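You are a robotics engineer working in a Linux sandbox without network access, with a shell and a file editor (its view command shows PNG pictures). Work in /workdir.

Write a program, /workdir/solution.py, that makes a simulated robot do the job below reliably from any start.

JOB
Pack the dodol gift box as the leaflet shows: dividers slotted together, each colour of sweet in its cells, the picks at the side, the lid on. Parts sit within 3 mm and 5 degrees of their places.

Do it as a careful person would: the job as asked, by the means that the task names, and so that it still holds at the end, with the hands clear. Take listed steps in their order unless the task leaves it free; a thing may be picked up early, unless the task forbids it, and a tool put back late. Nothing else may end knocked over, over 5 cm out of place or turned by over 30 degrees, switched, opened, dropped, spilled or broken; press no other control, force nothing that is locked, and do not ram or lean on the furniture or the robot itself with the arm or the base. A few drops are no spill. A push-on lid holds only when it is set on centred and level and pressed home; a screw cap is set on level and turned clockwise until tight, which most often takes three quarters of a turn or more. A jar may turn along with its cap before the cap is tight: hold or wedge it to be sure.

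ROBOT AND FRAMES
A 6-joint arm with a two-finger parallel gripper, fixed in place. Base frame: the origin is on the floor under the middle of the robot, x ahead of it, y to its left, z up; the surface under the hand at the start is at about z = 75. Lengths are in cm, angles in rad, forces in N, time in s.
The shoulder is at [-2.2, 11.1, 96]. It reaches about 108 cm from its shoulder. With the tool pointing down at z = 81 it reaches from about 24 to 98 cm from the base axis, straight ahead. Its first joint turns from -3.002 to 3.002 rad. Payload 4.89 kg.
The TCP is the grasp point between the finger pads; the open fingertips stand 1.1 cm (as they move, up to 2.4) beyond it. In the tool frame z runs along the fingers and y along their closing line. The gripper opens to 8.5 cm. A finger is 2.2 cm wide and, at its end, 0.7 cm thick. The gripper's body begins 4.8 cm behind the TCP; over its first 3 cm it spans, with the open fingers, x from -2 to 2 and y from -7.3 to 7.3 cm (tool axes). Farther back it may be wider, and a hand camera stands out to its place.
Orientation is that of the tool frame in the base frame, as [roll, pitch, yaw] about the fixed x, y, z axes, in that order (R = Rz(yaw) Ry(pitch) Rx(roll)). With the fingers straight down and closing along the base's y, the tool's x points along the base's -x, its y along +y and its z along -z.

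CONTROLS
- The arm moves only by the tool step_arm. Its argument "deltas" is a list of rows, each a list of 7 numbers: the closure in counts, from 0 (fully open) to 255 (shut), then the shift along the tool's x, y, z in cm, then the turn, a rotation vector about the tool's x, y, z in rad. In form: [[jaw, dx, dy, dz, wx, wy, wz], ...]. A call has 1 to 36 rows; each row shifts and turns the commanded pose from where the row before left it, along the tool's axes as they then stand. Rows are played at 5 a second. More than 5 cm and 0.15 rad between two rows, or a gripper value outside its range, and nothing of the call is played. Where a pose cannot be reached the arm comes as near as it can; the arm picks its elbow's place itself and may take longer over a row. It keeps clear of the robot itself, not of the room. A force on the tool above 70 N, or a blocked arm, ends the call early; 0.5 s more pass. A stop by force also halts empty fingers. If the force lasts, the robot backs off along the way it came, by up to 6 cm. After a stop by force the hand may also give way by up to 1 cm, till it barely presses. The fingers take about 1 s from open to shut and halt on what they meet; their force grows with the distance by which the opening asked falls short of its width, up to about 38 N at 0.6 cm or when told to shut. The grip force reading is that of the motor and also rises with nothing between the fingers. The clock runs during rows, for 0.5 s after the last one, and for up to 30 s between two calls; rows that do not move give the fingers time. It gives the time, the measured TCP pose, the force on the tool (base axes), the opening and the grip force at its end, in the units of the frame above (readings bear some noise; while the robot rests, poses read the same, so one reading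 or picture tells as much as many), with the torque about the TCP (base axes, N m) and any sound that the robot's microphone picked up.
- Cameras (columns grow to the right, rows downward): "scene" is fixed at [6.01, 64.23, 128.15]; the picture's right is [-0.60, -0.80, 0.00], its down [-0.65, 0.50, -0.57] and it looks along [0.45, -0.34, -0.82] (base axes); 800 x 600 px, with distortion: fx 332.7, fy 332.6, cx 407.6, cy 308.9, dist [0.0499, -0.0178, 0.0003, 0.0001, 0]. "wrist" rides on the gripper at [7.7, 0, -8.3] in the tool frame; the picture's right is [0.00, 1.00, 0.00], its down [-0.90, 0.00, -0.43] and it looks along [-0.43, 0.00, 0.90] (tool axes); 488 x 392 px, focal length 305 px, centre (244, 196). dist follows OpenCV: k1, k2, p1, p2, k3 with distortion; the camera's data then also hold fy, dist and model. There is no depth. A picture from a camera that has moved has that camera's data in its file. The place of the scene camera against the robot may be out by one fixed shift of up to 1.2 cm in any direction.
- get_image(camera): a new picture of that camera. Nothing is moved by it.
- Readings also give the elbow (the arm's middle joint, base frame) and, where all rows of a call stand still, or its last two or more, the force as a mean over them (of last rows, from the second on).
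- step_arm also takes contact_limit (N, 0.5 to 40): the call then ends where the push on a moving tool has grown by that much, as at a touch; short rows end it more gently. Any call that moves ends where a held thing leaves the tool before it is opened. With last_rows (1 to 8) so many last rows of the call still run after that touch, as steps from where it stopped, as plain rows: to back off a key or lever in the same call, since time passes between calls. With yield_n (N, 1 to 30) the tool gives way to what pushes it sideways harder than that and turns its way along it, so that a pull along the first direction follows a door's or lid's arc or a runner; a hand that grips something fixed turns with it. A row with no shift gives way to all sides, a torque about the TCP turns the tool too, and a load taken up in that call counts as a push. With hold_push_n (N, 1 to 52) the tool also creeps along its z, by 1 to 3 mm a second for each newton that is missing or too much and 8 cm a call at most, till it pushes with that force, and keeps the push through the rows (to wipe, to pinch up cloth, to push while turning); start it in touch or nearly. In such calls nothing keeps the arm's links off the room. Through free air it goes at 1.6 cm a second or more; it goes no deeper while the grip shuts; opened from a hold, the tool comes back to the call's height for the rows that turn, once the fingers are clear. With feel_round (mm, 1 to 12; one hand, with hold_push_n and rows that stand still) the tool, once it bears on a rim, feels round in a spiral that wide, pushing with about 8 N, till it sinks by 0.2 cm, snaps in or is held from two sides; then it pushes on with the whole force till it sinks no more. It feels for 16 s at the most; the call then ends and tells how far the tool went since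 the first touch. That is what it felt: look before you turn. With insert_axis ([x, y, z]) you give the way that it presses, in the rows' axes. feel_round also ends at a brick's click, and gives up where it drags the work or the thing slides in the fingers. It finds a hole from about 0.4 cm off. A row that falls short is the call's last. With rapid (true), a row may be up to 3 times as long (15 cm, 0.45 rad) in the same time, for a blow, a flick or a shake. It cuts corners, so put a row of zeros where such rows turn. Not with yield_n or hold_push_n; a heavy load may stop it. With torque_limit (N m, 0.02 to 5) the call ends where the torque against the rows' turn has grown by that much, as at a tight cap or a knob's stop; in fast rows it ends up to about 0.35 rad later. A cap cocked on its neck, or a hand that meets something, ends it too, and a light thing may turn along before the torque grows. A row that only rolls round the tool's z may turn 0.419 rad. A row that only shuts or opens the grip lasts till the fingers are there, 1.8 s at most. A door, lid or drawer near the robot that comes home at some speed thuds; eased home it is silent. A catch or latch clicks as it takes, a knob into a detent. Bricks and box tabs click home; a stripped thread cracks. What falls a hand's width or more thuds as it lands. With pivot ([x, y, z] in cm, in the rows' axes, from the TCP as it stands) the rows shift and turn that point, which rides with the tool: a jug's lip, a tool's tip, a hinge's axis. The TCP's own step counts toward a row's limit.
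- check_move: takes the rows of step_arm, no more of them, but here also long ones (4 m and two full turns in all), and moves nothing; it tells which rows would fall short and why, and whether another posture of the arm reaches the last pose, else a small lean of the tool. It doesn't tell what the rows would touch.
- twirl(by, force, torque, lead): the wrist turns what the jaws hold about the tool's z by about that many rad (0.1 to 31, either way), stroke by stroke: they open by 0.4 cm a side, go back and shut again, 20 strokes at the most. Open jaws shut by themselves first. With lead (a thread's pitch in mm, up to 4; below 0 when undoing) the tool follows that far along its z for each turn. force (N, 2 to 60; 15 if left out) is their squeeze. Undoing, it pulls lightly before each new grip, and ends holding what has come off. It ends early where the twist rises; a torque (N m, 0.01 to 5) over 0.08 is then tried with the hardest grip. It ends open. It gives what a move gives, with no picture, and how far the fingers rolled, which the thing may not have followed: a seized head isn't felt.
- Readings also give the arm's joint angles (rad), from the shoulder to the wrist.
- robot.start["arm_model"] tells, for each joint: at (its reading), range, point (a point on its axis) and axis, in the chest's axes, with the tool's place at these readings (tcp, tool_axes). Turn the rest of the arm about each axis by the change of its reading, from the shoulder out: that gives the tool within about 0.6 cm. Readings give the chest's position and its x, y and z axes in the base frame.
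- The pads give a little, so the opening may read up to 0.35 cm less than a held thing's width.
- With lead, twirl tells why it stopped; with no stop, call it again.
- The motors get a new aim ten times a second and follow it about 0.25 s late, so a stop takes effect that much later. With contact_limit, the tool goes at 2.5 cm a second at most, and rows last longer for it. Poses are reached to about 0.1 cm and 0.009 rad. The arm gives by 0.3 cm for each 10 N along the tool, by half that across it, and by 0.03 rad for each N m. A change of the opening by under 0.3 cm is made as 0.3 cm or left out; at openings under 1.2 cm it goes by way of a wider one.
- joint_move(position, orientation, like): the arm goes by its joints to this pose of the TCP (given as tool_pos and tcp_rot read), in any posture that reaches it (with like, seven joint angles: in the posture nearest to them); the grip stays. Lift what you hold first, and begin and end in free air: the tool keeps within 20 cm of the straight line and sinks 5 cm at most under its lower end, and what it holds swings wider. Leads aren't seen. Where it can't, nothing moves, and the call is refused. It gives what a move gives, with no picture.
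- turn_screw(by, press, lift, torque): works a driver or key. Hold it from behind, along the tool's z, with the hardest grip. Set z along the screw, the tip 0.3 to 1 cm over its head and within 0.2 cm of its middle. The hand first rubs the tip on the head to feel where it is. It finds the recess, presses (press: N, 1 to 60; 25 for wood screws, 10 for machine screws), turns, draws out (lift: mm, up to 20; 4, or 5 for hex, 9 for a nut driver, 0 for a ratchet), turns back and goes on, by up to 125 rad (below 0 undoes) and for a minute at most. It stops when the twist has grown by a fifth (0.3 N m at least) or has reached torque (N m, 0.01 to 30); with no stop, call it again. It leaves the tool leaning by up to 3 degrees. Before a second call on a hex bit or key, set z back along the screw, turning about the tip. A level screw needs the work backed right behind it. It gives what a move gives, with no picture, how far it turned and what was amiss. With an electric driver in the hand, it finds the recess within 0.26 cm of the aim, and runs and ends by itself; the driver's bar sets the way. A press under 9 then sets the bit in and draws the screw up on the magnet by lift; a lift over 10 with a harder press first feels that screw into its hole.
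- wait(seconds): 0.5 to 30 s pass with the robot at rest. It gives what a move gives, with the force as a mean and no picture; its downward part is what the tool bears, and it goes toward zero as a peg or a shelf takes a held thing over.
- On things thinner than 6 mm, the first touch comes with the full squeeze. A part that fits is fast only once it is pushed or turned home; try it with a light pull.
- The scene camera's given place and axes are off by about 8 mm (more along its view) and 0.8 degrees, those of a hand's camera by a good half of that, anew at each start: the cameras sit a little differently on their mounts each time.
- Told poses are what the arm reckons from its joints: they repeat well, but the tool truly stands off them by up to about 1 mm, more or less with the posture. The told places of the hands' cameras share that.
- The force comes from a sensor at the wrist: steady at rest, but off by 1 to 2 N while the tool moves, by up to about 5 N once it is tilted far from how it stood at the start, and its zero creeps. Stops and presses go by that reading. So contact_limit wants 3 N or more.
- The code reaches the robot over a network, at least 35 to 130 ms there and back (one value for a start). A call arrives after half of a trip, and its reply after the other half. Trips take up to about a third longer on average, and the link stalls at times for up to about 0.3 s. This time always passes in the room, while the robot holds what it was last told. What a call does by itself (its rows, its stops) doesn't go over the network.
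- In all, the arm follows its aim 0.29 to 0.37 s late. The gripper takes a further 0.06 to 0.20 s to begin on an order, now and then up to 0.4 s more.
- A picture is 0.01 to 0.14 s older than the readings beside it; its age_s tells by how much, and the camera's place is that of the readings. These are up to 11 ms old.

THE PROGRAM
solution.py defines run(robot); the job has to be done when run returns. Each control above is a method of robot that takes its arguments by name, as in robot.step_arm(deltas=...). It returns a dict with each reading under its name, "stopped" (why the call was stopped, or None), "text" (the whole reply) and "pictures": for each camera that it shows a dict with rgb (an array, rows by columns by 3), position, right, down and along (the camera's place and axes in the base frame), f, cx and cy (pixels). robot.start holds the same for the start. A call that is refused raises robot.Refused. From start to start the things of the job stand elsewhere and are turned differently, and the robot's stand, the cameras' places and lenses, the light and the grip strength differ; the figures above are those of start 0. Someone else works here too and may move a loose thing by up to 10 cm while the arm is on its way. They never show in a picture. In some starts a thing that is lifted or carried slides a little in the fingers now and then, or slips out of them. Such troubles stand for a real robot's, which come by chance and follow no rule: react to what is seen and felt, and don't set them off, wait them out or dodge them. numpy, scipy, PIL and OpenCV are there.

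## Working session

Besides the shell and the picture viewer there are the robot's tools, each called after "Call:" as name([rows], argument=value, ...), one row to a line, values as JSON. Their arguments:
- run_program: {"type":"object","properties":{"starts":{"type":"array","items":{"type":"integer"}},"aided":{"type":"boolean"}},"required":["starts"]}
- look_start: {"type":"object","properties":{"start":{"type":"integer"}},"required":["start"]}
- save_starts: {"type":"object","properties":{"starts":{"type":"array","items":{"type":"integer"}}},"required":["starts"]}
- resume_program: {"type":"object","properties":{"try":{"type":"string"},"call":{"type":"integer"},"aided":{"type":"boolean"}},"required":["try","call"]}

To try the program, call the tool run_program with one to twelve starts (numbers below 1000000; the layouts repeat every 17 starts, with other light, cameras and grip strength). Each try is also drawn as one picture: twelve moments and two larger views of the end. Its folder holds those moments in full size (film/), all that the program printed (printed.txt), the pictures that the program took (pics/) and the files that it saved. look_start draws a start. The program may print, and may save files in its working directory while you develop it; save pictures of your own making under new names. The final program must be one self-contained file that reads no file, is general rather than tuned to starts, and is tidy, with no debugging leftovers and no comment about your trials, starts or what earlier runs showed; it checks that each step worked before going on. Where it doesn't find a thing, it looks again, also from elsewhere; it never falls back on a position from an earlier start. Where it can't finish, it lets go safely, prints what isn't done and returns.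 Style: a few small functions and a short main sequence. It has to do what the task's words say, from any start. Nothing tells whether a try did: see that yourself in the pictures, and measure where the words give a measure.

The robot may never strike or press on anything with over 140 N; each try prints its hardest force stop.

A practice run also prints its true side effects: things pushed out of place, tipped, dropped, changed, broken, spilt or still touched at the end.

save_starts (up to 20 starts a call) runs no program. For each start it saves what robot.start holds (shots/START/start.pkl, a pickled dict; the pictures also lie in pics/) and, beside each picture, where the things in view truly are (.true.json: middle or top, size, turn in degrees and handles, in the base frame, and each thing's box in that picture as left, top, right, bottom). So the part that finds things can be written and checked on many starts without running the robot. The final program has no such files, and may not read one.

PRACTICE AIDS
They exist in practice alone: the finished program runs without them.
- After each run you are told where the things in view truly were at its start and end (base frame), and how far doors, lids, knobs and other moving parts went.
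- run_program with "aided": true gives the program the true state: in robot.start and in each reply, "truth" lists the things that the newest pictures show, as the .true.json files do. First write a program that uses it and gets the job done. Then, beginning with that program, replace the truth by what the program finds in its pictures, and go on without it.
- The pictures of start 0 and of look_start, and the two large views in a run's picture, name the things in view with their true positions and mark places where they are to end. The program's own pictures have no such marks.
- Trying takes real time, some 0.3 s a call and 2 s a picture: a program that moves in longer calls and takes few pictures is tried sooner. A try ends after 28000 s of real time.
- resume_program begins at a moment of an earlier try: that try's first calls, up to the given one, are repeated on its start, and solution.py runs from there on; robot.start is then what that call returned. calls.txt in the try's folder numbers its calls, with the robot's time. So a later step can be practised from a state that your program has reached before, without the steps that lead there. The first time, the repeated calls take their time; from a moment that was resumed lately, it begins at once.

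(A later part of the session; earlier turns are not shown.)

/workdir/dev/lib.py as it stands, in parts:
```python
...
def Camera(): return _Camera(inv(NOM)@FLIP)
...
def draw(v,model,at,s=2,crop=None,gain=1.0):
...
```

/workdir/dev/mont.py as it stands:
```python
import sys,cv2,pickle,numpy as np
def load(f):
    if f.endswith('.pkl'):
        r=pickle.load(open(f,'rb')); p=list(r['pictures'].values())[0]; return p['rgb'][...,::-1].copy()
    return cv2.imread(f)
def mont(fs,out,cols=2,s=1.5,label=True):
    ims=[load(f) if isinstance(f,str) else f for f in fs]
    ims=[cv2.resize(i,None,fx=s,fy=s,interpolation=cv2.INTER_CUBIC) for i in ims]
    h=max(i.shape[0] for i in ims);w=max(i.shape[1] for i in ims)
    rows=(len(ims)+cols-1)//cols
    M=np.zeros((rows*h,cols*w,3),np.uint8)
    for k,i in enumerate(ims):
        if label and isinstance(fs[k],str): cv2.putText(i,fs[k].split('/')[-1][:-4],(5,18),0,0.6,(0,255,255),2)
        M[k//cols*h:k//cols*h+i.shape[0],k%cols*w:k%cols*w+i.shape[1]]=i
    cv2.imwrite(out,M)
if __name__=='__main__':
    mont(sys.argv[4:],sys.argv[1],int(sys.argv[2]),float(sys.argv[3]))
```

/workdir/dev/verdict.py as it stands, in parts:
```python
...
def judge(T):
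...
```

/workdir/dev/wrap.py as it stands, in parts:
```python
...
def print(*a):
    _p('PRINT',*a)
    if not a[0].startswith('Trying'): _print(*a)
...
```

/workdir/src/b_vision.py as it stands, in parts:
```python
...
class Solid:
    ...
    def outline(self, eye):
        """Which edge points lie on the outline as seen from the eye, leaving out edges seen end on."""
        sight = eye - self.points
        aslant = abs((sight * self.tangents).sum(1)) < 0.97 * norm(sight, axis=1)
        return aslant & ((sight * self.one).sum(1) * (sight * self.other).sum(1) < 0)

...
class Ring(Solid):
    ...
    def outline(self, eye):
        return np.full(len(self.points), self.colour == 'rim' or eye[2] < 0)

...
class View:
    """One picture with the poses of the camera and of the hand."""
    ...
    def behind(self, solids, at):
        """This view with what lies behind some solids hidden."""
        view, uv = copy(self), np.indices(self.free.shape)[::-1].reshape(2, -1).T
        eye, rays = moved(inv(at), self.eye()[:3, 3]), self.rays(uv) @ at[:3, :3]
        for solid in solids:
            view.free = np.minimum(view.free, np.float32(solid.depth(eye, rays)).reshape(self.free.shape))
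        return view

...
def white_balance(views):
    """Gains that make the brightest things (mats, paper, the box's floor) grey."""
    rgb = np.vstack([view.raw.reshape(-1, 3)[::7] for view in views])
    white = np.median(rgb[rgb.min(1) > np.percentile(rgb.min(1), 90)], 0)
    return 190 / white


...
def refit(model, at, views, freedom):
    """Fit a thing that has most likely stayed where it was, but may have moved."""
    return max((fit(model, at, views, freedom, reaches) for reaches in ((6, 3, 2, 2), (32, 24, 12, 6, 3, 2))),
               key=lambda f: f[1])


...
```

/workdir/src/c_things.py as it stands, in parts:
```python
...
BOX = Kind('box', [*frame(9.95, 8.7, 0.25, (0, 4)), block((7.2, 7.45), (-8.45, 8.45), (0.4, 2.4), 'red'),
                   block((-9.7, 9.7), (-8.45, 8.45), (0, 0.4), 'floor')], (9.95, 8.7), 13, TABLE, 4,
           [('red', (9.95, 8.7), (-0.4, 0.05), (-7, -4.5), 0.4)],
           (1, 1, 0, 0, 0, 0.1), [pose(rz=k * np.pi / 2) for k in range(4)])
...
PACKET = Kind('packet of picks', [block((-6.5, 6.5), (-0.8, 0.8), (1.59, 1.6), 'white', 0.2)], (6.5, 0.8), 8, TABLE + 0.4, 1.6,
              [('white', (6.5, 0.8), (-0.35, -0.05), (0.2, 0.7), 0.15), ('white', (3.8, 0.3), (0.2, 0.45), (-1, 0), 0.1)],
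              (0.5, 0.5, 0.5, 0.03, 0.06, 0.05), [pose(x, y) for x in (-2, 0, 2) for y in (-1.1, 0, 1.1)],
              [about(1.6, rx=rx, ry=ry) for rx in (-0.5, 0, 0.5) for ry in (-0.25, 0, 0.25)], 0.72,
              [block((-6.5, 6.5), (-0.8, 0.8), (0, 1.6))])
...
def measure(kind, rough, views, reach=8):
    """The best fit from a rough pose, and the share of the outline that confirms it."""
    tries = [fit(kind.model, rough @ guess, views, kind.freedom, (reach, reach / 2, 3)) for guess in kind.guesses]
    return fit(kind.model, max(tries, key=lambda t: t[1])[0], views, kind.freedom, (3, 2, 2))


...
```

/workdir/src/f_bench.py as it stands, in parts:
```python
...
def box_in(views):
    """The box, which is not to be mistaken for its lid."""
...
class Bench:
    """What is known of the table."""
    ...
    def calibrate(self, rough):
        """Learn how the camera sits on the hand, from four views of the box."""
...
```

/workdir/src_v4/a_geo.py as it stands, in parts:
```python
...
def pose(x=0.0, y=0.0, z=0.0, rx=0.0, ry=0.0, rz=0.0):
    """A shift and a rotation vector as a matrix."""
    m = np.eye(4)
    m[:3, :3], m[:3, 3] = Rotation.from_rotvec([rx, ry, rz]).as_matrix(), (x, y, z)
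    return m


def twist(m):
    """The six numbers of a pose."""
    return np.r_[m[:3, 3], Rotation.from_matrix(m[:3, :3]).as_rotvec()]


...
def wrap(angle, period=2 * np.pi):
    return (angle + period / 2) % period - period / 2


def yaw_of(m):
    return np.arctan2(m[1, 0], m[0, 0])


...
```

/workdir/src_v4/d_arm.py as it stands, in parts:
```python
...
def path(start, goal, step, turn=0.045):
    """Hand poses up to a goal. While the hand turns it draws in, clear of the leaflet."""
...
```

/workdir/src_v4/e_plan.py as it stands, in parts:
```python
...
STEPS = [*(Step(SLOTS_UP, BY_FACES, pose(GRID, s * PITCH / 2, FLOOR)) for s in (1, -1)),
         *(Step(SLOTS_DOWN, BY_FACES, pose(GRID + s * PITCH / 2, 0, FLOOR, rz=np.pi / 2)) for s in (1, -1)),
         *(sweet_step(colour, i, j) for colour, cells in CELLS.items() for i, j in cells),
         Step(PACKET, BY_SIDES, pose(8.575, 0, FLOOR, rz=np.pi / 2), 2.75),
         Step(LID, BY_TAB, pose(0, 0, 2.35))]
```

```bash
cd /workdir && cmp solution.py runs/047_start306/solution.py && cat > dev/e047.py <<'E'
from verdict import judge
# box | 4 dividers | 3 brown | 3 green | 3 purple | packet or - | lid   (x y yaw; all heights were 76.4 / 76.9 / 76.2 / 79.5)
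D='''306 61.2 13.1 -87,64.0 14.5 -87,58.4 14.2 -87,61.3 11.5 -177,61.0 17.2 -177,55.8 8.4 -86,61.2 14.3 -89,66.5 20.4 -86,55.2 19.7 34,61.4 8.6 -87,66.8 14.8 155,55.5 14.0 -87,60.8 20.1 153,67.2 9.0 152,61.7 4.5 -177,61.3 13.1 93
307 62.4 12.8 -173,64.0 10.1 -173,63.3 15.7 -173,60.9 12.6 -83,66.5 13.3 -83,57.5 18.0 65,63.6 12.9 -54,70.0 8.0 -170,68.6 19.3 -53,58.0 12.3 -172,64.3 7.3 -53,62.9 18.6 -51,69.5 13.6 67,58.8 6.5 -51,-,62.5 12.8 7
308 66.6 15.0 4,65.1 17.7 -176,65.5 12.0 -176,68.2 15.1 -86,62.4 14.7 -86,71.4 9.6 125,65.3 15.0 126,59.2 20.1 128,60.1 8.9 3,71.0 15.3 126,64.9 20.5 125,65.8 9.1 -117,59.8 14.4 5,70.6 21.0 4,75.0 15.7 94,66.6 14.9 4
309 77.4 5.9 179,78.6 3.1 179,78.7 8.7 179,75.8 5.9 -91,81.5 5.8 -91,73.0 11.7 57,78.6 5.7 -59,84.2 -0.1 180,84.5 11.5 -61,72.9 6.0 59,78.5 0.1 57,78.8 11.5 180,84.4 5.7 58,72.8 0.3 56,-,77.3 5.9 -1
310 71.9 25.8 27,69.5 27.7 -153,72.1 22.7 -153,73.3 26.5 117,68.2 23.9 117,78.5 22.7 29,70.8 25.3 -95,63.1 27.6 -93,68.3 17.5 26,75.9 27.8 30,68.3 30.3 150,73.5 20.1 150,65.8 22.7 27,73.3 32.9 26,79.4 29.8 117,71.8 25.9 -153
311 54.2 18.9 116,52.2 16.5 116,57.3 19.0 116,53.6 20.3 -153,56.0 15.2 -154,57.4 25.3 -123,54.8 17.7 -4,52.3 10.0 -123,62.5 15.1 118,52.3 22.8 118,49.7 15.2 -123,59.9 20.3 -4,57.4 12.6 -7,47.2 20.2 -121,50.4 26.5 -154,54.2 18.9 -63
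312 74.3 27.8 -105,77.4 28.2 -105,72.0 29.7 -105,73.9 26.2 165,75.4 31.7 165,67.7 25.0 15,74.7 28.9 15,81.7 33.0 -104,70.6 36.0 134,73.2 23.4 14,80.2 27.4 15,69.2 30.4 134,76.2 34.5 133,78.7 21.9 133,72.1 19.5 165,74.4 27.7 75
313 71.0 29.6 -86,73.7 31.0 -86,68.1 30.6 -86,71.1 28.0 -176,70.7 33.7 -176,65.7 24.7 37,70.8 30.8 -88,76.1 36.9 156,64.7 36.0 156,71.3 25.2 36,76.7 31.2 35,65.3 30.3 155,70.5 36.5 -85,77.1 25.5 35,71.6 21.1 -176,71.0 29.6 -86
314 68.3 19.4 158,68.4 16.3 158,70.6 21.5 158,66.8 20.0 -112,72.1 17.9 -112,66.3 26.2 160,69.4 18.9 35,72.6 11.4 -82,76.9 22.1 38,64.2 21.0 159,67.3 13.7 38,71.6 24.2 161,74.9 16.7 37,62.1 15.7 -81,-,68.3 19.4 158
315 64.1 15.6 -96,67.0 16.5 -96,61.4 17.1 -96,63.9 14.0 174,64.5 19.7 174,57.9 11.8 -96,64.2 16.9 145,70.5 21.9 144,59.2 23.1 -95,63.6 11.2 25,70.0 16.3 -98,58.5 17.4 24,64.7 22.6 25,69.4 10.6 -96,63.3 7.1 175,64.0 15.6 84'''
N=[('red gift',77)]+[('slotted',76.4)]*4+[(c,76.9) for c in('brown','green','purple') for _ in range(3)]+[('bamboo',76.2),('window',79.5)]
def table(D):
    for l in D.split('\n'):
        n,rest=l.split(' ',1); T=[]
        for (name,z),s in zip(N,rest.split(',')):
            if s!='-': x,y,a=map(float,s.split()); T.append(dict(name=name,centre=[x,y,z],yaw=a))
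        print(n,judge(T))
if __name__=='__main__': table(D)
E
cd dev && python3 e047.py; ls ../runs/047_start307/film; ls ../runs/047_start307/pics | tail -4
```

```text
306 worst 0.16 cm 2 deg OK
307 worst 0.24 cm 3 deg #13?
308 worst 0.19 cm 4 deg OK
309 worst 0.19 cm 3 deg #13?
310 worst 0.18 cm 3 deg OK
311 worst 0.23 cm 3 deg OK
312 worst 0.14 cm 2 deg OK
313 worst 0.19 cm 3 deg OK
314 worst 0.17 cm 3 deg #13?
315 worst 0.15 cm 2 deg OK
00_0s.png
01_82s.png
02_132s.png
03_195s.png
04_280s.png
05_392s.png
06_490s.png
07_686s.png
08_938s.png
09_1158s.png
10_1353s.png
11_1549s.png
858_wrist.json
858_wrist.png
861_wrist.json
861_wrist.png
```

View /workdir/runs/047_start307/film.png

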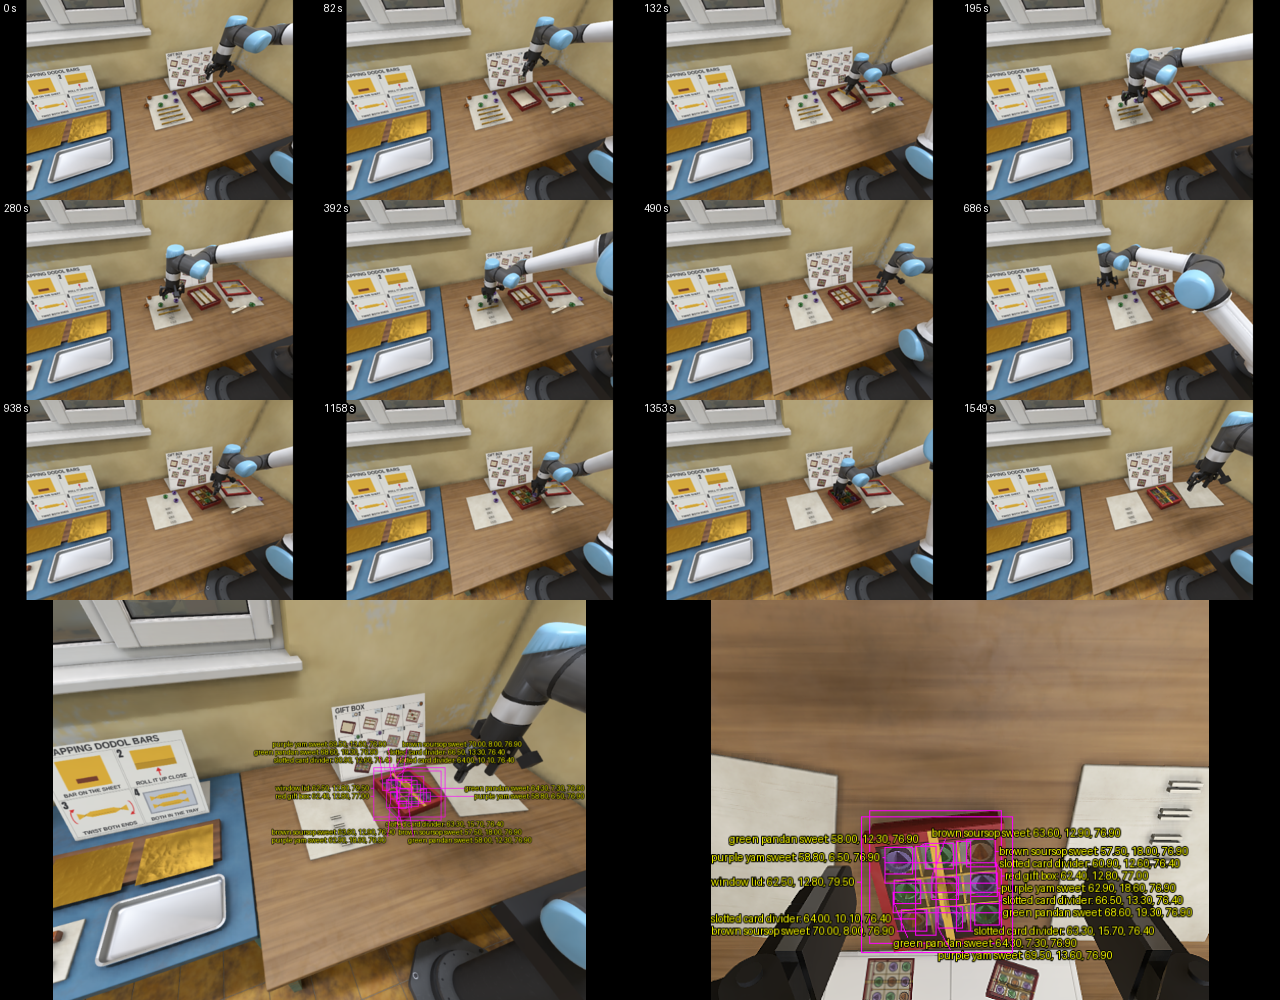

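```bash
cd /workdir/dev && cat > t63.py <<'E'
from lib import *
import json,types
ims=[]
for name in sys.argv[1:]:
    fs=sorted(glob.glob(f'/workdir/runs/{name}/pics/*_wrist.png'),key=lambda f:int(os.path.basename(f).split('_')[0]))[1:]
    cam=Camera()
    def load(f):
        p=json.load(open(f[:-4]+'.json')); p['rgb']=cv2.imread(f)[...,::-1]; return View(p,8.5,cam)
    first=[load(f) for f in fs[:6]]; cam.gain=white_balance(first); it=iter(fs[6:10])
    b=Bench(types.SimpleNamespace(camera=cam,go=lambda m:None,look=lambda:load(next(it)))); b.calibrate(box_in(first))
    views=[load(f) for f in fs[-12:-9]]
    box=box_in(views[1:2]); box=min((box,box@pose(rz=np.pi)),key=lambda m:abs(wrap(yaw_of(m)-yaw_of(b.box)))); box,s=refit(BOX.model,box,views,(.5,.5,0,0,0,.03))
    st=STEPS[13]; at,sure=measure(PACKET,box@st.place,[v.behind(BOX.model,box) for v in views],6); t=twist(inv(box@st.place)@at)
    print(name,'box',box[:2,3].round(1),round(s,2),'packet sure',round(sure,2),'off cm',t[:3].round(2),'deg',np.degrees(t[3:]).round(1))
    v=max(views,key=lambda v:len(outline(PACKET.model,at,v.behind(BOX.model,box))[0])); ims.append(draw(v,PACKET.model,box@st.place,2,crop=120))
cv2.imwrite('/workdir/v.png',np.hstack(ims))
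E
rm -f ../v.png; OMP_NUM_THREADS=1 python3 t63.py 047_start307 047_start309 047_start314
```

```text
047_start307 box [62.2 12.3] 0.87 packet sure 0.93 off cm [-0.    0.04 -0.03] deg [2.4 0.3 0.4]
047_start309 box [77.1  5.4] 0.77 packet sure 0.97 off cm [ 0.03 -0.02  0.02] deg [-0.8 -0.1  0.1]
047_start314 box [67.6 19.2] 0.8 packet sure 0.95 off cm [0.06 0.13 0.06] deg [ 2.9 -0.3 -0.1]
```

View /workdir/v.png

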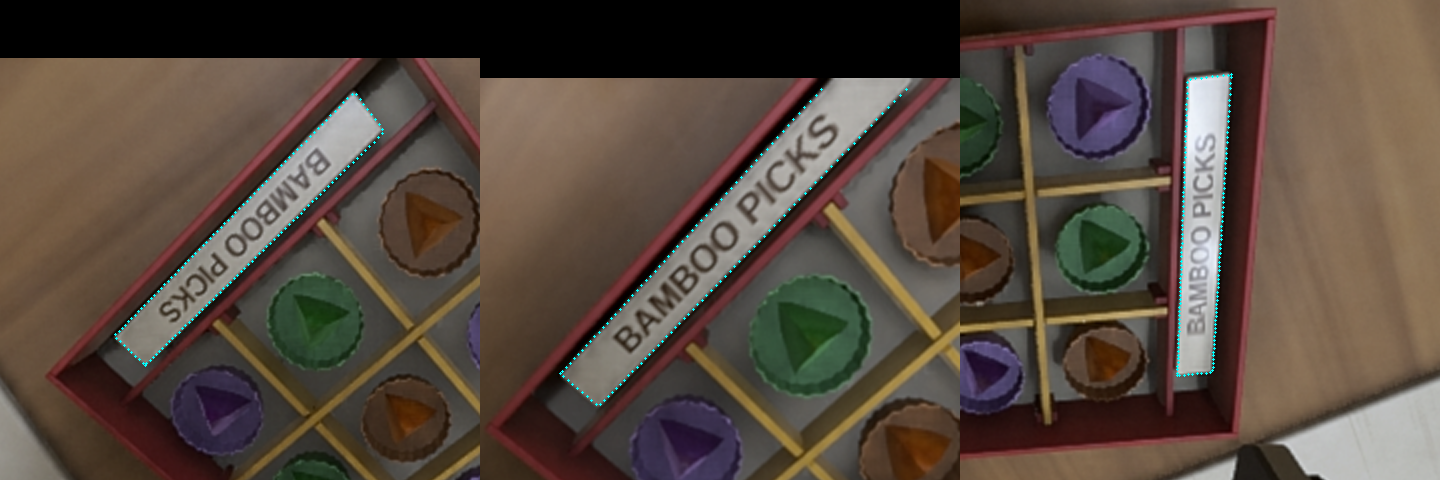

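```bash
cd /workdir; awk '{$1=$2=$3=""; print}' runs/047_start306/calls.txt runs/047_start312/calls.txt | sort | uniq -c; cat runs/047_start306/printed.txt; python3 - <<'E'
# a carry that ends early: in-hand picture followed by a search (check_move calls) without a line-up picture
for n in (306,312):
    L=[l.split() for l in open(f'/workdir/runs/047_start{n}/calls.txt')]
    s=''.join({'step_arm':'s','get_image':'I','check_move':'c'}[l[3]] for l in L)
    import re
    print(n,[(m.start()+1,m[0]) for m in re.finditer(r'IssssI?s{0,9}csI|IsssssI',s)][:0])
    print(re.sub(r'csIcsIcsI','[L]',s))
E
```

```text
    347    check_move
    431    get_image
    957    step_arm
Trying again: a move was stopped.
Trying again: a move was stopped.
The box is packed.
306 []
sIsIsIsIsIsIsIsIsIsI[L]csIsssssIssIsssIsssssssss[L][L]csIsssssIssIsssIsssssssss[L][L]csIsssssIssIsssIssssssssss[L][L]csIsssssIsIsssIssssssssss[L][L]csIsssssIssIssIssIsssss[L][L]sssssss[L][L]csIsssssIssss[L]csIsssssIssIsIsssss[L][L][L]csIsssssIssIsIsssss[L][L]ssssssss[L][L]csIsssssIssIsIsssss[L][L]sssssss[L][L]csIsssssIssIsIsssss[L][L]csIsssssIssIssIssIsIsssss[L][L]sssssss[L][L]csIsssssIssIsIsIsssss[L][L]csIsssssIsIssIssssIssIsssss[L][L][L]csIsssssIsIssIsssss[L][L][L]csIsssssssss[L]csIsssssIsIssIsssss[L][L][L]csIsssssIsssIsssssssss[L]s
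312 []
sIsIsIsIsIsIsIsIsIsI[L]csIsssssIssIsssIsssssssss[L][L]csIsssssIssIsssIsssssssss[L][L]csIsssssIssIsssIssssssssss[L][L]csIsssssssss[L]csIsssssIssIsssIssssssssss[L][L]csIsssssIssIsIsssss[L][L]ssssssss[L]ccsIcsIccsIccccccsssssscssssssss[L]csIsssssIsIsIsssss[L][L]sssssss[L]ccccsIccsIccccsIccccccsssssscssssssss[L]csIsssssIsIsIsssss[L][L]sssssss[L][L]csIsssssIssIsIsIsssss[L][L]sssssss[L][L]csIsssssIssIsIsssss[L][L]sssssss[L]ccsIcsIccsIcccccccsssssscssssssss[L]csIsssssIsIssIssIsssIsssss[L][L]sssssss[L][L]csssssscssssssss[L]csIsssssIsIsIsssss[L][L]csIsssssIsIssssIssIsssss[L][L]csIsssssIsIsIsssss[L][L][L]csIsssssIssIsIsssss[L][L][L]csIsssssIssIsssssssss[L]s
```

Call:
run_program(starts=[316,317,318,319,320,321,322])

```text
start 316: the program ran to its end; ended at 1347 s after 743 calls; force stops 0; side effects: none; picture: runs/048_start316/film.png
truly, at the start (base frame, cm): red gift box middle [66.9, 11.8, 77.0], turned 13.0 degrees; slotted card divider middle [51.1, 38.1, 76.8], turned -87.0 degrees; slotted card divider middle [55.1, 38.3, 76.8], turned -87.0 degrees; slotted card divider middle [59.1, 38.4, 76.8], turned -87.0 degrees; slotted card divider middle [63.1, 38.6, 76.8], turned -87.0 degrees; brown soursop sweet middle [76.7, 49.1, 77.3], turned 105.0 degrees; brown soursop sweet middle [67.1, 46.8, 77.3], turned -1.0 degrees; brown soursop sweet middle [57.4, -13.4, 77.3], turned -170.0 degrees; green pandan sweet middle [78.3, 41.3, 77.3], turned -82.0 degrees; green pandan sweet middle [69.0, 37.6, 77.3], turned -157.0 degrees; green pandan sweet middle [41.3, -13.1, 76.5], turned -60.0 degrees; purple yam sweet middle [77.2, 26.9, 77.3], turned 60.0 degrees; purple yam sweet middle [69.0, 30.4, 77.3], turned 148.0 degrees; purple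 yam sweet middle [43.7, -25.0, 76.5], turned -50.0 degrees; bamboo pick packet middle [56.3, -32.5, 76.6], turned -79.0 degrees; window lid middle [71.0, -22.4, 77.9], turned -92.0 degrees
truly, at the end (base frame, cm): red gift box middle [66.7, 11.9, 77.0], turned 14.0 degrees; slotted card divider middle [64.8, 14.3, 76.4], turned -166.0 degrees; slotted card divider middle [66.2, 8.8, 76.4], turned -166.0 degrees; slotted card divider middle [68.3, 12.2, 76.4], turned 104.0 degrees; slotted card divider middle [62.7, 10.9, 76.4], turned 104.0 degrees; brown soursop sweet middle [72.3, 7.3, 76.9], turned 15.0 degrees; brown soursop sweet middle [65.5, 11.6, 76.9], turned -108.0 degrees; brown soursop sweet middle [58.6, 15.7, 76.9], turned 137.0 degrees; green pandan sweet middle [61.3, 4.7, 76.9], turned -109.0 degrees; green pandan sweet middle [71.1, 12.9, 76.9], turned 136.0 degrees; green pandan sweet middle [64.2, 17.1, 76.9], turned -108.0 degrees; purple yam sweet middle [66.9, 6.0, 76.9], turned 16.0 degrees; purple yam sweet middle [60.0, 10.2, 76.9], turned 136.0 degrees; purple yam sweet middle [69.6, 18.5, 76.9], turned -106.0 degrees; bamboo pick packet middle [75.0, 13.8, 76.2], turned -76.0 degrees; window lid middle [66.7, 11.8, 79.5], turned 14.0 degrees
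The box is packed.

start 317: the program ran to its end; ended at 1617 s after 835 calls; force stops 0; side effects: none; picture: runs/048_start317/film.png
truly, at the start (base frame, cm): red gift box middle [59.0, 12.2, 77.0], turned 77.0 degrees; slotted card divider middle [46.5, 43.7, 76.8], turned -90.0 degrees; slotted card divider middle [50.5, 43.7, 76.8], turned -90.0 degrees; slotted card divider middle [54.5, 43.7, 76.8], turned -90.0 degrees; slotted card divider middle [58.5, 43.7, 76.8], turned -90.0 degrees; brown soursop sweet middle [66.7, 51.2, 77.3], turned -34.0 degrees; brown soursop sweet middle [64.0, 58.2, 77.0], turned -93.0 degrees; brown soursop sweet middle [51.0, -7.7, 77.3], turned -168.0 degrees; green pandan sweet middle [73.8, 41.6, 77.3], turned -155.0 degrees; green pandan sweet middle [64.0, 43.7, 77.3], turned 98.0 degrees; green pandan sweet middle [38.5, -15.1, 76.5], turned -91.0 degrees; purple yam sweet middle [73.9, 32.4, 77.3], turned -49.0 degrees; purple yam sweet middle [64.7, 28.4, 76.8], turned -123.0 degrees; purple yam sweet middle [47.8, -30.6, 77.0], turned -24.0 degrees; bamboo pick packet middle [38.0, -1.9, 75.8], turned 38.0 degrees; window lid middle [65.0, -16.2, 77.9], turned -90.0 degrees
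truly, at the end (base frame, cm): red gift box middle [59.6, 10.6, 77.0], turned 77.0 degrees; slotted card divider middle [56.5, 10.0, 76.4], turned -103.0 degrees; slotted card divider middle [62.1, 8.7, 76.4], turned -103.0 degrees; slotted card divider middle [59.9, 12.1, 76.4], turned 167.0 degrees; slotted card divider middle [58.7, 6.6, 76.4], turned 167.0 degrees; brown soursop sweet middle [66.2, 13.6, 76.9], turned -46.0 degrees; brown soursop sweet middle [59.2, 9.4, 76.9], turned -163.0 degrees; brown soursop sweet middle [52.4, 5.0, 76.9], turned -162.0 degrees; green pandan sweet middle [63.6, 2.6, 76.9], turned 76.0 degrees; green pandan sweet middle [60.5, 14.9, 76.9], turned 79.0 degrees; green pandan sweet middle [53.7, 10.6, 76.9], turned -44.0 degrees; purple yam sweet middle [64.9, 8.0, 76.9], turned -44.0 degrees; purple yam sweet middle [58.0, 3.7, 76.9], turned -44.0 degrees; purple yam sweet middle [55.0, 16.2, 76.9], turned 77.0 degrees; bamboo pick packet middle [61.4, 19.0, 76.2], turned -13.0 degrees; window lid middle [59.6, 10.6, 79.5], turned 77.0 degrees
Trying again: the divider did not go in.
The box is packed.

start 318: the program ran to its end; ended at 1411 s after 764 calls; force stops 0; side effects: none; picture: runs/048_start318/film.png
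truly, at the start (base frame, cm): red gift box middle [60.8, 22.0, 77.0], turned -11.0 degrees; slotted card divider middle [51.7, 57.1, 76.8], turned -96.0 degrees; slotted card divider middle [55.7, 56.7, 76.8], turned -96.0 degrees; slotted card divider middle [59.6, 56.2, 76.8], turned -96.0 degrees; slotted card divider middle [63.6, 55.8, 76.8], turned -96.0 degrees; brown soursop sweet middle [77.0, 62.9, 77.3], turned -96.0 degrees; brown soursop sweet middle [70.0, 63.7, 77.3], turned 45.0 degrees; brown soursop sweet middle [52.2, 7.2, 76.9], turned 135.0 degrees; green pandan sweet middle [78.3, 51.5, 77.3], turned 67.0 degrees; green pandan sweet middle [70.7, 56.9, 77.3], turned -95.0 degrees; green pandan sweet middle [51.0, -7.6, 77.3], turned -116.0 degrees; purple yam sweet middle [76.2, 43.1, 77.3], turned -153.0 degrees; purple yam sweet middle [66.7, 37.8, 76.5], turned -109.0 degrees; purple yam sweet middle [48.4, -18.4, 77.3], turned -31.0 degrees; bamboo pick packet middle [40.7, -9.9, 76.3], turned -145.0 degrees; window lid middle [65.0, -6.5, 77.9], turned -85.0 degrees
truly, at the end (base frame, cm): red gift box middle [58.9, 22.6, 77.0], turned -12.0 degrees; slotted card divider middle [58.3, 25.6, 76.4], turned 168.0 degrees; slotted card divider middle [57.1, 20.1, 76.4], turned 168.0 degrees; slotted card divider middle [60.5, 22.2, 76.4], turned -102.0 degrees; slotted card divider middle [55.0, 23.4, 76.4], turned -102.0 degrees; brown soursop sweet middle [62.2, 16.1, 76.9], turned -13.0 degrees; brown soursop sweet middle [57.8, 23.0, 76.9], turned 111.0 degrees; brown soursop sweet middle [53.4, 29.7, 76.9], turned 110.0 degrees; green pandan sweet middle [51.0, 18.5, 76.9], turned 108.0 degrees; green pandan sweet middle [63.4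, 21.5, 76.9], turned -13.0 degrees; green pandan sweet middle [58.9, 28.4, 76.9], turned -13.0 degrees; purple yam sweet middle [56.6, 17.3, 76.9], turned -131.0 degrees; purple yam sweet middle [52.3, 24.0, 76.9], turned -133.0 degrees; purple yam sweet middle [64.5, 27.2, 76.9], turned 110.0 degrees; bamboo pick packet middle [67.3, 20.7, 76.2], turned -102.0 degrees; window lid middle [59.0, 22.6, 79.5], turned -12.0 degrees
Trying again: the fingers missed the purple sweet.
The box is packed.

start 319: the program ran to its end; ended at 1687 s after 877 calls; force stops 0; side effects: none; picture: runs/048_start319/film.png
truly, at the start (base frame, cm): red gift box middle [59.5, 15.7, 77.0], turned -6.0 degrees; slotted card divider middle [47.7, 43.6, 76.8], turned -90.0 degrees; slotted card divider middle [51.7, 43.6, 76.8], turned -90.0 degrees; slotted card divider middle [55.7, 43.6, 76.8], turned -90.0 degrees; slotted card divider middle [59.7, 43.6, 76.8], turned -90.0 degrees; brown soursop sweet middle [75.2, 51.7, 77.3], turned 0.0 degrees; brown soursop sweet middle [65.2, 52.1, 77.3], turned 51.0 degrees; brown soursop sweet middle [51.8, -4.0, 77.3], turned -165.0 degrees; green pandan sweet middle [73.5, 40.5, 77.3], turned -103.0 degrees; green pandan sweet middle [64.1, 42.0, 77.3], turned 152.0 degrees; green pandan sweet middle [53.6, -16.7, 77.3], turned 9.0 degrees; purple yam sweet middle [73.8, 33.3, 77.3], turned 98.0 degrees; purple yam sweet middle [65.2, 31.3, 77.3], turned -60.0 degrees; purple yam sweet middle [51.2, -25.2, 77.3], turned 130.0 degrees; bamboo pick packet middle [44.2, -4.6, 76.5], turned 113.0 degrees; window lid middle [66.2, -11.9, 77.9], turned -87.0 degrees
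truly, at the end (base frame, cm): red gift box middle [59.6, 14.7, 77.0], turned -8.0 degrees; slotted card divider middle [58.8, 17.7, 76.4], turned 172.0 degrees; slotted card divider middle [58.0, 12.1, 76.4], turned 173.0 degrees; slotted card divider middle [61.2, 14.5, 76.4], turned -98.0 degrees; slotted card divider middle [55.6, 15.3, 76.4], turned -98.0 degrees; brown soursop sweet middle [63.2, 8.5, 76.9], turned -8.0 degrees; brown soursop sweet middle [58.4, 14.9, 76.9], turned 114.0 degrees; brown soursop sweet middle [53.4, 21.3, 76.9], turned 115.0 degrees; green pandan sweet middle [52.0, 10.0, 76.9], turned -126.0 degrees; green pandan sweet middle [64.0, 14.1, 76.9], turned -127.0 degrees; green pandan sweet middle [59.2, 20.6, 76.9], turned 114.0 degrees; purple yam sweet middle [57.6, 9.2, 76.9], turned 113.0 degrees; purple yam sweet middle [52.6, 15.6, 76.9], turned -127.0 degrees; purple yam sweet middle [64.8, 19.9, 76.9], turned -129.0 degrees; bamboo pick packet middle [68.1, 13.8, 76.2], turned -96.0 degrees; window lid middle [59.6, 14.8, 79.5], turned -8.0 degrees
The box is packed.

start 320: the program ran to its end; ended at 1582 s after 851 calls; force stops 0; side effects: none; picture: runs/048_start320/film.png
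truly, at the start (base frame, cm): red gift box middle [59.4, 17.9, 77.0], turned -167.0 degrees; slotted card divider middle [46.5, 52.8, 76.8], turned -90.0 degrees; slotted card divider middle [50.5, 52.8, 76.8], turned -90.0 degrees; slotted card divider middle [54.5, 52.8, 76.8], turned -90.0 degrees; slotted card divider middle [58.5, 52.8, 76.8], turned -90.0 degrees; brown soursop sweet middle [71.1, 61.2, 77.3], turned -90.0 degrees; brown soursop sweet middle [64.8, 67.0, 77.0], turned 174.0 degrees; brown soursop sweet middle [50.9, 1.8, 77.3], turned 80.0 degrees; green pandan sweet middle [71.9, 53.6, 77.3], turned -5.0 degrees; green pandan sweet middle [64.1, 58.0, 77.3], turned -7.0 degrees; green pandan sweet middle [40.2, 4.8, 76.5], turned -145.0 degrees; purple yam sweet middle [71.9, 41.0, 77.3], turned 123.0 degrees; purple yam sweet middle [65.6, 39.3, 77.3], turned 14.0 degrees; purple yam sweet middle [37.0, -13.5, 76.5], turned 29.0 degrees; bamboo pick packet middle [46.7, -9.1, 76.6], turned -92.0 degrees; window lid middle [65.8, -9.8, 77.9], turned -92.0 degrees
truly, at the end (base frame, cm): red gift box middle [60.5, 19.4, 77.0], turned -165.0 degrees; slotted card divider middle [62.4, 17.0, 76.4], turned -165.0 degrees; slotted card divider middle [61.0, 22.5, 76.4], turned -165.0 degrees; slotted card divider middle [58.9, 19.0, 76.4], turned -75.0 degrees; slotted card divider middle [64.4, 20.5, 76.4], turned -75.0 degrees; brown soursop sweet middle [54.8, 23.8, 76.9], turned -45.0 degrees; brown soursop sweet middle [61.7, 19.7, 76.9], turned -46.0 degrees; brown soursop sweet middle [68.8, 15.6, 76.9], turned 76.0 degrees; green pandan sweet middle [65.8, 26.7, 76.9], turned 75.0 degrees; green pandan sweet middle [56.2, 18.2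, 76.9], turned 73.0 degrees; green pandan sweet middle [63.1, 14.2, 76.9], turned -46.0 degrees; purple yam sweet middle [60.3, 25.2, 76.9], turned -162.0 degrees; purple yam sweet middle [67.3, 21.1, 76.9], turned -44.0 degrees; purple yam sweet middle [57.7, 12.7, 76.9], turned -45.0 degrees; bamboo pick packet middle [52.2, 17.2, 76.2], turned 105.0 degrees; window lid middle [60.6, 19.4, 79.5], turned 15.0 degrees
Trying again: a move was stopped.
Trying again: the fingers missed the purple sweet.
The box is packed.

start 321: the program ran to its end; ended at 1463 s after 773 calls; force stops 0; side effects: none; picture: runs/048_start321/film.png
truly, at the start (base frame, cm): 
truly, at the end (base frame, cm): red gift box middle [58.4, 19.8, 77.0], turned -81.0 degrees; slotted card divider middle [60.9, 21.5, 76.4], turned -81.0 degrees; slotted card divider middle [55.4, 20.6, 76.4], turned -81.0 degrees; slotted card divider middle [58.6, 18.2, 76.4], turned -171.0 degrees; slotted card divider middle [57.7, 23.9, 76.4], turned -171.0 degrees; brown soursop sweet middle [53.5, 14.6, 76.9], turned -83.0 degrees; brown soursop sweet middle [58.2, 21.0, 76.9], turned 40.0 degrees; brown soursop sweet middle [62.9, 27.5, 76.9], turned 39.0 degrees; green pandan sweet middle [51.7, 25.7, 76.9], turned -81.0 degrees; green pandan sweet middle [59.1, 15.4, 76.9], turned -81.0 degrees; green pandan sweet middle [63.8, 21.9, 76.9], turned -83.0 degrees; purple yam sweet middle [52.6, 20.1, 76.9], turned 162.0 degrees; purple yam sweet middle [57.4, 26.6, 76.9], turned -80.0 degrees; purple yam sweet middle [64.7, 16.3, 76.9], turned -81.0 degrees; bamboo pick packet middle [59.7, 11.2, 76.2], turned -171.0 degrees; window lid middle [58.3, 19.7, 79.5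], turned 99.0 degrees
The box is packed.

start 322: the program ran to its end; ended at 1594 s after 846 calls; force stops 0; side effects: none; picture: runs/048_start322/film.png
truly, at the start (base frame, cm): red gift box middle [74.6, 12.3, 77.0], turned 10.0 degrees; slotted card divider middle [61.2, 42.9, 76.8], turned -89.0 degrees; slotted card divider middle [65.2, 43.0, 76.8], turned -89.0 degrees; slotted card divider middle [69.2, 43.1, 76.8], turned -89.0 degrees; slotted card divider middle [73.2, 43.1, 76.8], turned -89.0 degrees; brown soursop sweet middle [85.5, 51.9, 77.3], turned -89.0 degrees; brown soursop sweet middle [77.9, 58.0, 76.9], turned -153.0 degrees; brown soursop sweet middle [66.9, -5.8, 77.3], turned 82.0 degrees; green pandan sweet middle [88.7, 45.4, 77.3], turned 160.0 degrees; green pandan sweet middle [81.9, 42.3, 77.3], turned 171.0 degrees; green pandan sweet middle [52.9, -11.6, 76.5], turned -93.0 degrees; purple yam sweet middle [84.9, 28.3, 76.9], turned 173.0 degrees; purple yam sweet middle [78.8, 34.7, 77.3], turned 146.0 degrees; purple yam sweet middle [67.5, -27.5, 77.3], turned -73.0 degrees; bamboo pick packet middle [58.9, -29.1, 75.8], turned 95.0 degrees; window lid middle [81.3, -15.5, 77.9], turned 1.0 degrees
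truly, at the end (base frame, cm): red gift box middle [74.2, 11.8, 77.0], turned 10.0 degrees; slotted card divider middle [72.5, 14.4, 76.4], turned -170.0 degrees; slotted card divider middle [73.5, 8.9, 76.4], turned -170.0 degrees; slotted card divider middle [75.8, 12.1, 76.4], turned 100.0 degrees; slotted card divider middle [70.2, 11.1, 76.4], turned 100.0 degrees; brown soursop sweet middle [79.6, 7.0, 76.9], turned 132.0 degrees; brown soursop sweet middle [73.1, 11.5, 76.9], turned -112.0 degrees; brown soursop sweet middle [66.4, 16.2, 76.9], turned 10.0 degrees; green pandan sweet middle [68.4, 4.9, 76.9], turned -109.0 degrees; green pandan sweet middle [78.6, 12.7, 76.9], turned -111.0 degrees; green pandan sweet middle [72.0, 17.3, 76.9], turned 10.0 degrees; purple yam sweet middle [74.1, 6.1, 76.9], turned -109.0 degrees; purple yam sweet middle [67.4, 10.6, 76.9], turned 132.0 degrees; purple yam sweet middle [77.6, 18.2, 76.9], turned 10.0 degrees; bamboo pick packet middle [82.6, 13.4, 76.2], turned 100.0 degrees; window lid middle [74.3, 11.8, 79.5], turned 10.0 degrees
Trying again: a move was stopped.
The box is packed.
```

```bash
cd /workdir && cd dev && cat > e048.py <<'E'
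from e047 import table
table('''316 66.7 11.9 14,64.8 14.3 -166,66.2 8.8 -166,68.3 12.2 104,62.7 10.9 104,72.3 7.3 15,65.5 11.6 -108,58.6 15.7 137,61.3 4.7 -109,71.1 12.9 136,64.2 17.1 -108,66.9 6.0 16,60.0 10.2 136,69.6 18.5 -106,75.0 13.8 -76,66.7 11.8 14
317 59.6 10.6 77,56.5 10.0 -103,62.1 8.7 -103,59.9 12.1 167,58.7 6.6 167,66.2 13.6 -46,59.2 9.4 -163,52.4 5.0 -162,63.6 2.6 76,60.5 14.9 79,53.7 10.6 -44,64.9 8.0 -44,58.0 3.7 -44,55.0 16.2 77,61.4 19.0 -13,59.6 10.6 77
318 58.9 22.6 -12,58.3 25.6 168,57.1 20.1 168,60.5 22.2 -102,55.0 23.4 -102,62.2 16.1 -13,57.8 23.0 111,53.4 29.7 110,51.0 18.5 108,63.4 21.5 -13,58.9 28.4 -13,56.6 17.3 -131,52.3 24.0 -133,64.5 27.2 110,67.3 20.7 -102,59.0 22.6 -12
319 59.6 14.7 -8,58.8 17.7 172,58.0 12.1 173,61.2 14.5 -98,55.6 15.3 -98,63.2 8.5 -8,58.4 14.9 114,53.4 21.3 115,52.0 10.0 -126,64.0 14.1 -127,59.2 20.6 114,57.6 9.2 113,52.6 15.6 -127,64.8 19.9 -129,68.1 13.8 -96,59.6 14.8 -8
320 60.5 19.4 -165,62.4 17.0 -165,61.0 22.5 -165,58.9 19.0 -75,64.4 20.5 -75,54.8 23.8 -45,61.7 19.7 -46,68.8 15.6 76,65.8 26.7 75,56.2 18.2 73,63.1 14.2 -46,60.3 25.2 -162,67.3 21.1 -44,57.7 12.7 -45,52.2 17.2 105,60.6 19.4 15
321 58.4 19.8 -81,60.9 21.5 -81,55.4 20.6 -81,58.6 18.2 -171,57.7 23.9 -171,53.5 14.6 -83,58.2 21.0 40,62.9 27.5 39,51.7 25.7 -81,59.1 15.4 -81,63.8 21.9 -83,52.6 20.1 162,57.4 26.6 -80,64.7 16.3 -81,59.7 11.2 -171,58.3 19.7 99
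322 74.2 11.8 10,72.5 14.4 -170,73.5 8.9 -170,75.8 12.1 100,70.2 11.1 100,79.6 7.0 132,73.1 11.5 -112,66.4 16.2 10,68.4 4.9 -109,78.6 12.7 -111,72.0 17.3 10,74.1 6.1 -109,67.4 10.6 132,77.6 18.2 10,82.6 13.4 100,74.3 11.8 10''')
E
python3 e048.py; cat > t64.py <<'E'
# pictures round picks that did not lead to a placing
import re,glob,os,cv2,numpy as np
rows=[]
for name in ('047_start306','047_start312','048_start317','048_start318','048_start320','048_start322'):
    L=[l.split() for l in open(f'/workdir/runs/{name}/calls.txt')]
    s=''.join({'step_arm':'s','get_image':'I','check_move':'c'}[l[3]] for l in L)
    fs=sorted(glob.glob(f'/workdir/runs/{name}/pics/*_wrist.png'),key=lambda f:int(os.path.basename(f).split('_')[0]))[1:]
    for m in re.finditer(r'csIs{5}I?s{1,6}c+sIc+sIc+sI',s):
        k=s[:m.start()].count('I'); n=m[0].count('I'); print(name,m.start()+1,m[0],L[m.start()][1],'s')
        ims=[cv2.resize(cv2.imread(fs[j]),None,fx=.55,fy=.55,interpolation=cv2.INTER_AREA) for j in (k,k+1,k+n-2)]
        cv2.putText(ims[0],f'{name[-3:]} @{m.start()+1}',(3,14),0,.5,(0,255,255),1); rows.append(np.hstack(ims))
if len(rows)%2: rows.append(0*rows[0])
cv2.imwrite('/workdir/v.png',np.vstack([np.hstack(rows[k:k+2]) for k in range(0,len(rows),2)]))
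E
rm -f ../v.png; python3 t64.py
```

```text
316 worst 0.18 cm 3 deg OK
317 worst 0.14 cm 3 deg OK
318 worst 0.22 cm 3 deg OK
319 worst 0.29 cm 3 deg #13(d0.29 z0.0 y2 t0)
320 worst 0.13 cm 3 deg OK
321 worst 0.14 cm 3 deg OK
322 worst 0.20 cm 2 deg OK
047_start306 241 csIssssssscsIcsIcsI 521.5 s
047_start306 269 csIsssssIsssscsIcsIcsI 591.5 s
047_start306 371 csIsssssssscsIcsIcsI 769.0 s
047_start306 434 csIssssssscsIcsIcsI 885.2 s
047_start306 539 csIssssssscsIcsIcsI 1060.3 s
047_start306 706 csIssssssssscsIcsIcsI 1349.2 s
047_start312 160 csIssssssssscsIcsIcsI 369.6 s
047_start312 259 csIsssssssscsIcsIcsI 549.7 s
047_start312 353 csIssssssscsIcsIcsI 724.7 s
047_start312 451 csIssssssscsIcsIcsI 890.9 s
047_start312 515 csIssssssscsIcsIcsI 1000.3 s
047_start312 577 csIssssssscsIcsIcsI 1115.5 s
047_start312 679 csIssssssscsIcsIcsI 1296.1 s
048_start317 282 csIssssssscsIcsIcsI 611.7 s
048_start317 344 csIssssssscsIcsIcsI 733.0 s
048_start317 451 csIssssssscsIcsIcsI 927.6 s
048_start317 615 csIssssssscsIcsIcsI 1229.5 s
048_start317 722 csIssssssscsIcsIcsI 1409.2 s
048_start318 497 csIsssssssssscsIcsIcsI 957.5 s
048_start318 608 csIsssssssscsIcsIcsI 1155.0 s
048_start320 313 csIssssssscsIcsIcsI 657.2 s
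048_start320 382 csIssssssscsIcsIcsI 786.6 s
048_start320 451 csIssssssscsIcsIcsI 906.0 s
048_start320 524 csIsssssIsssscsIcsIcsI 1036.4 s
048_start320 613 csIsssssssscsIcsIcsI 1191.7 s
048_start322 385 csIsssssssscsIcsIcsI 793.5 s
048_start322 569 csIssssssscsIcsIcsI 1109.1 s
048_start322 735 csIssssssscsIcsIcsI 1394.8 s
```

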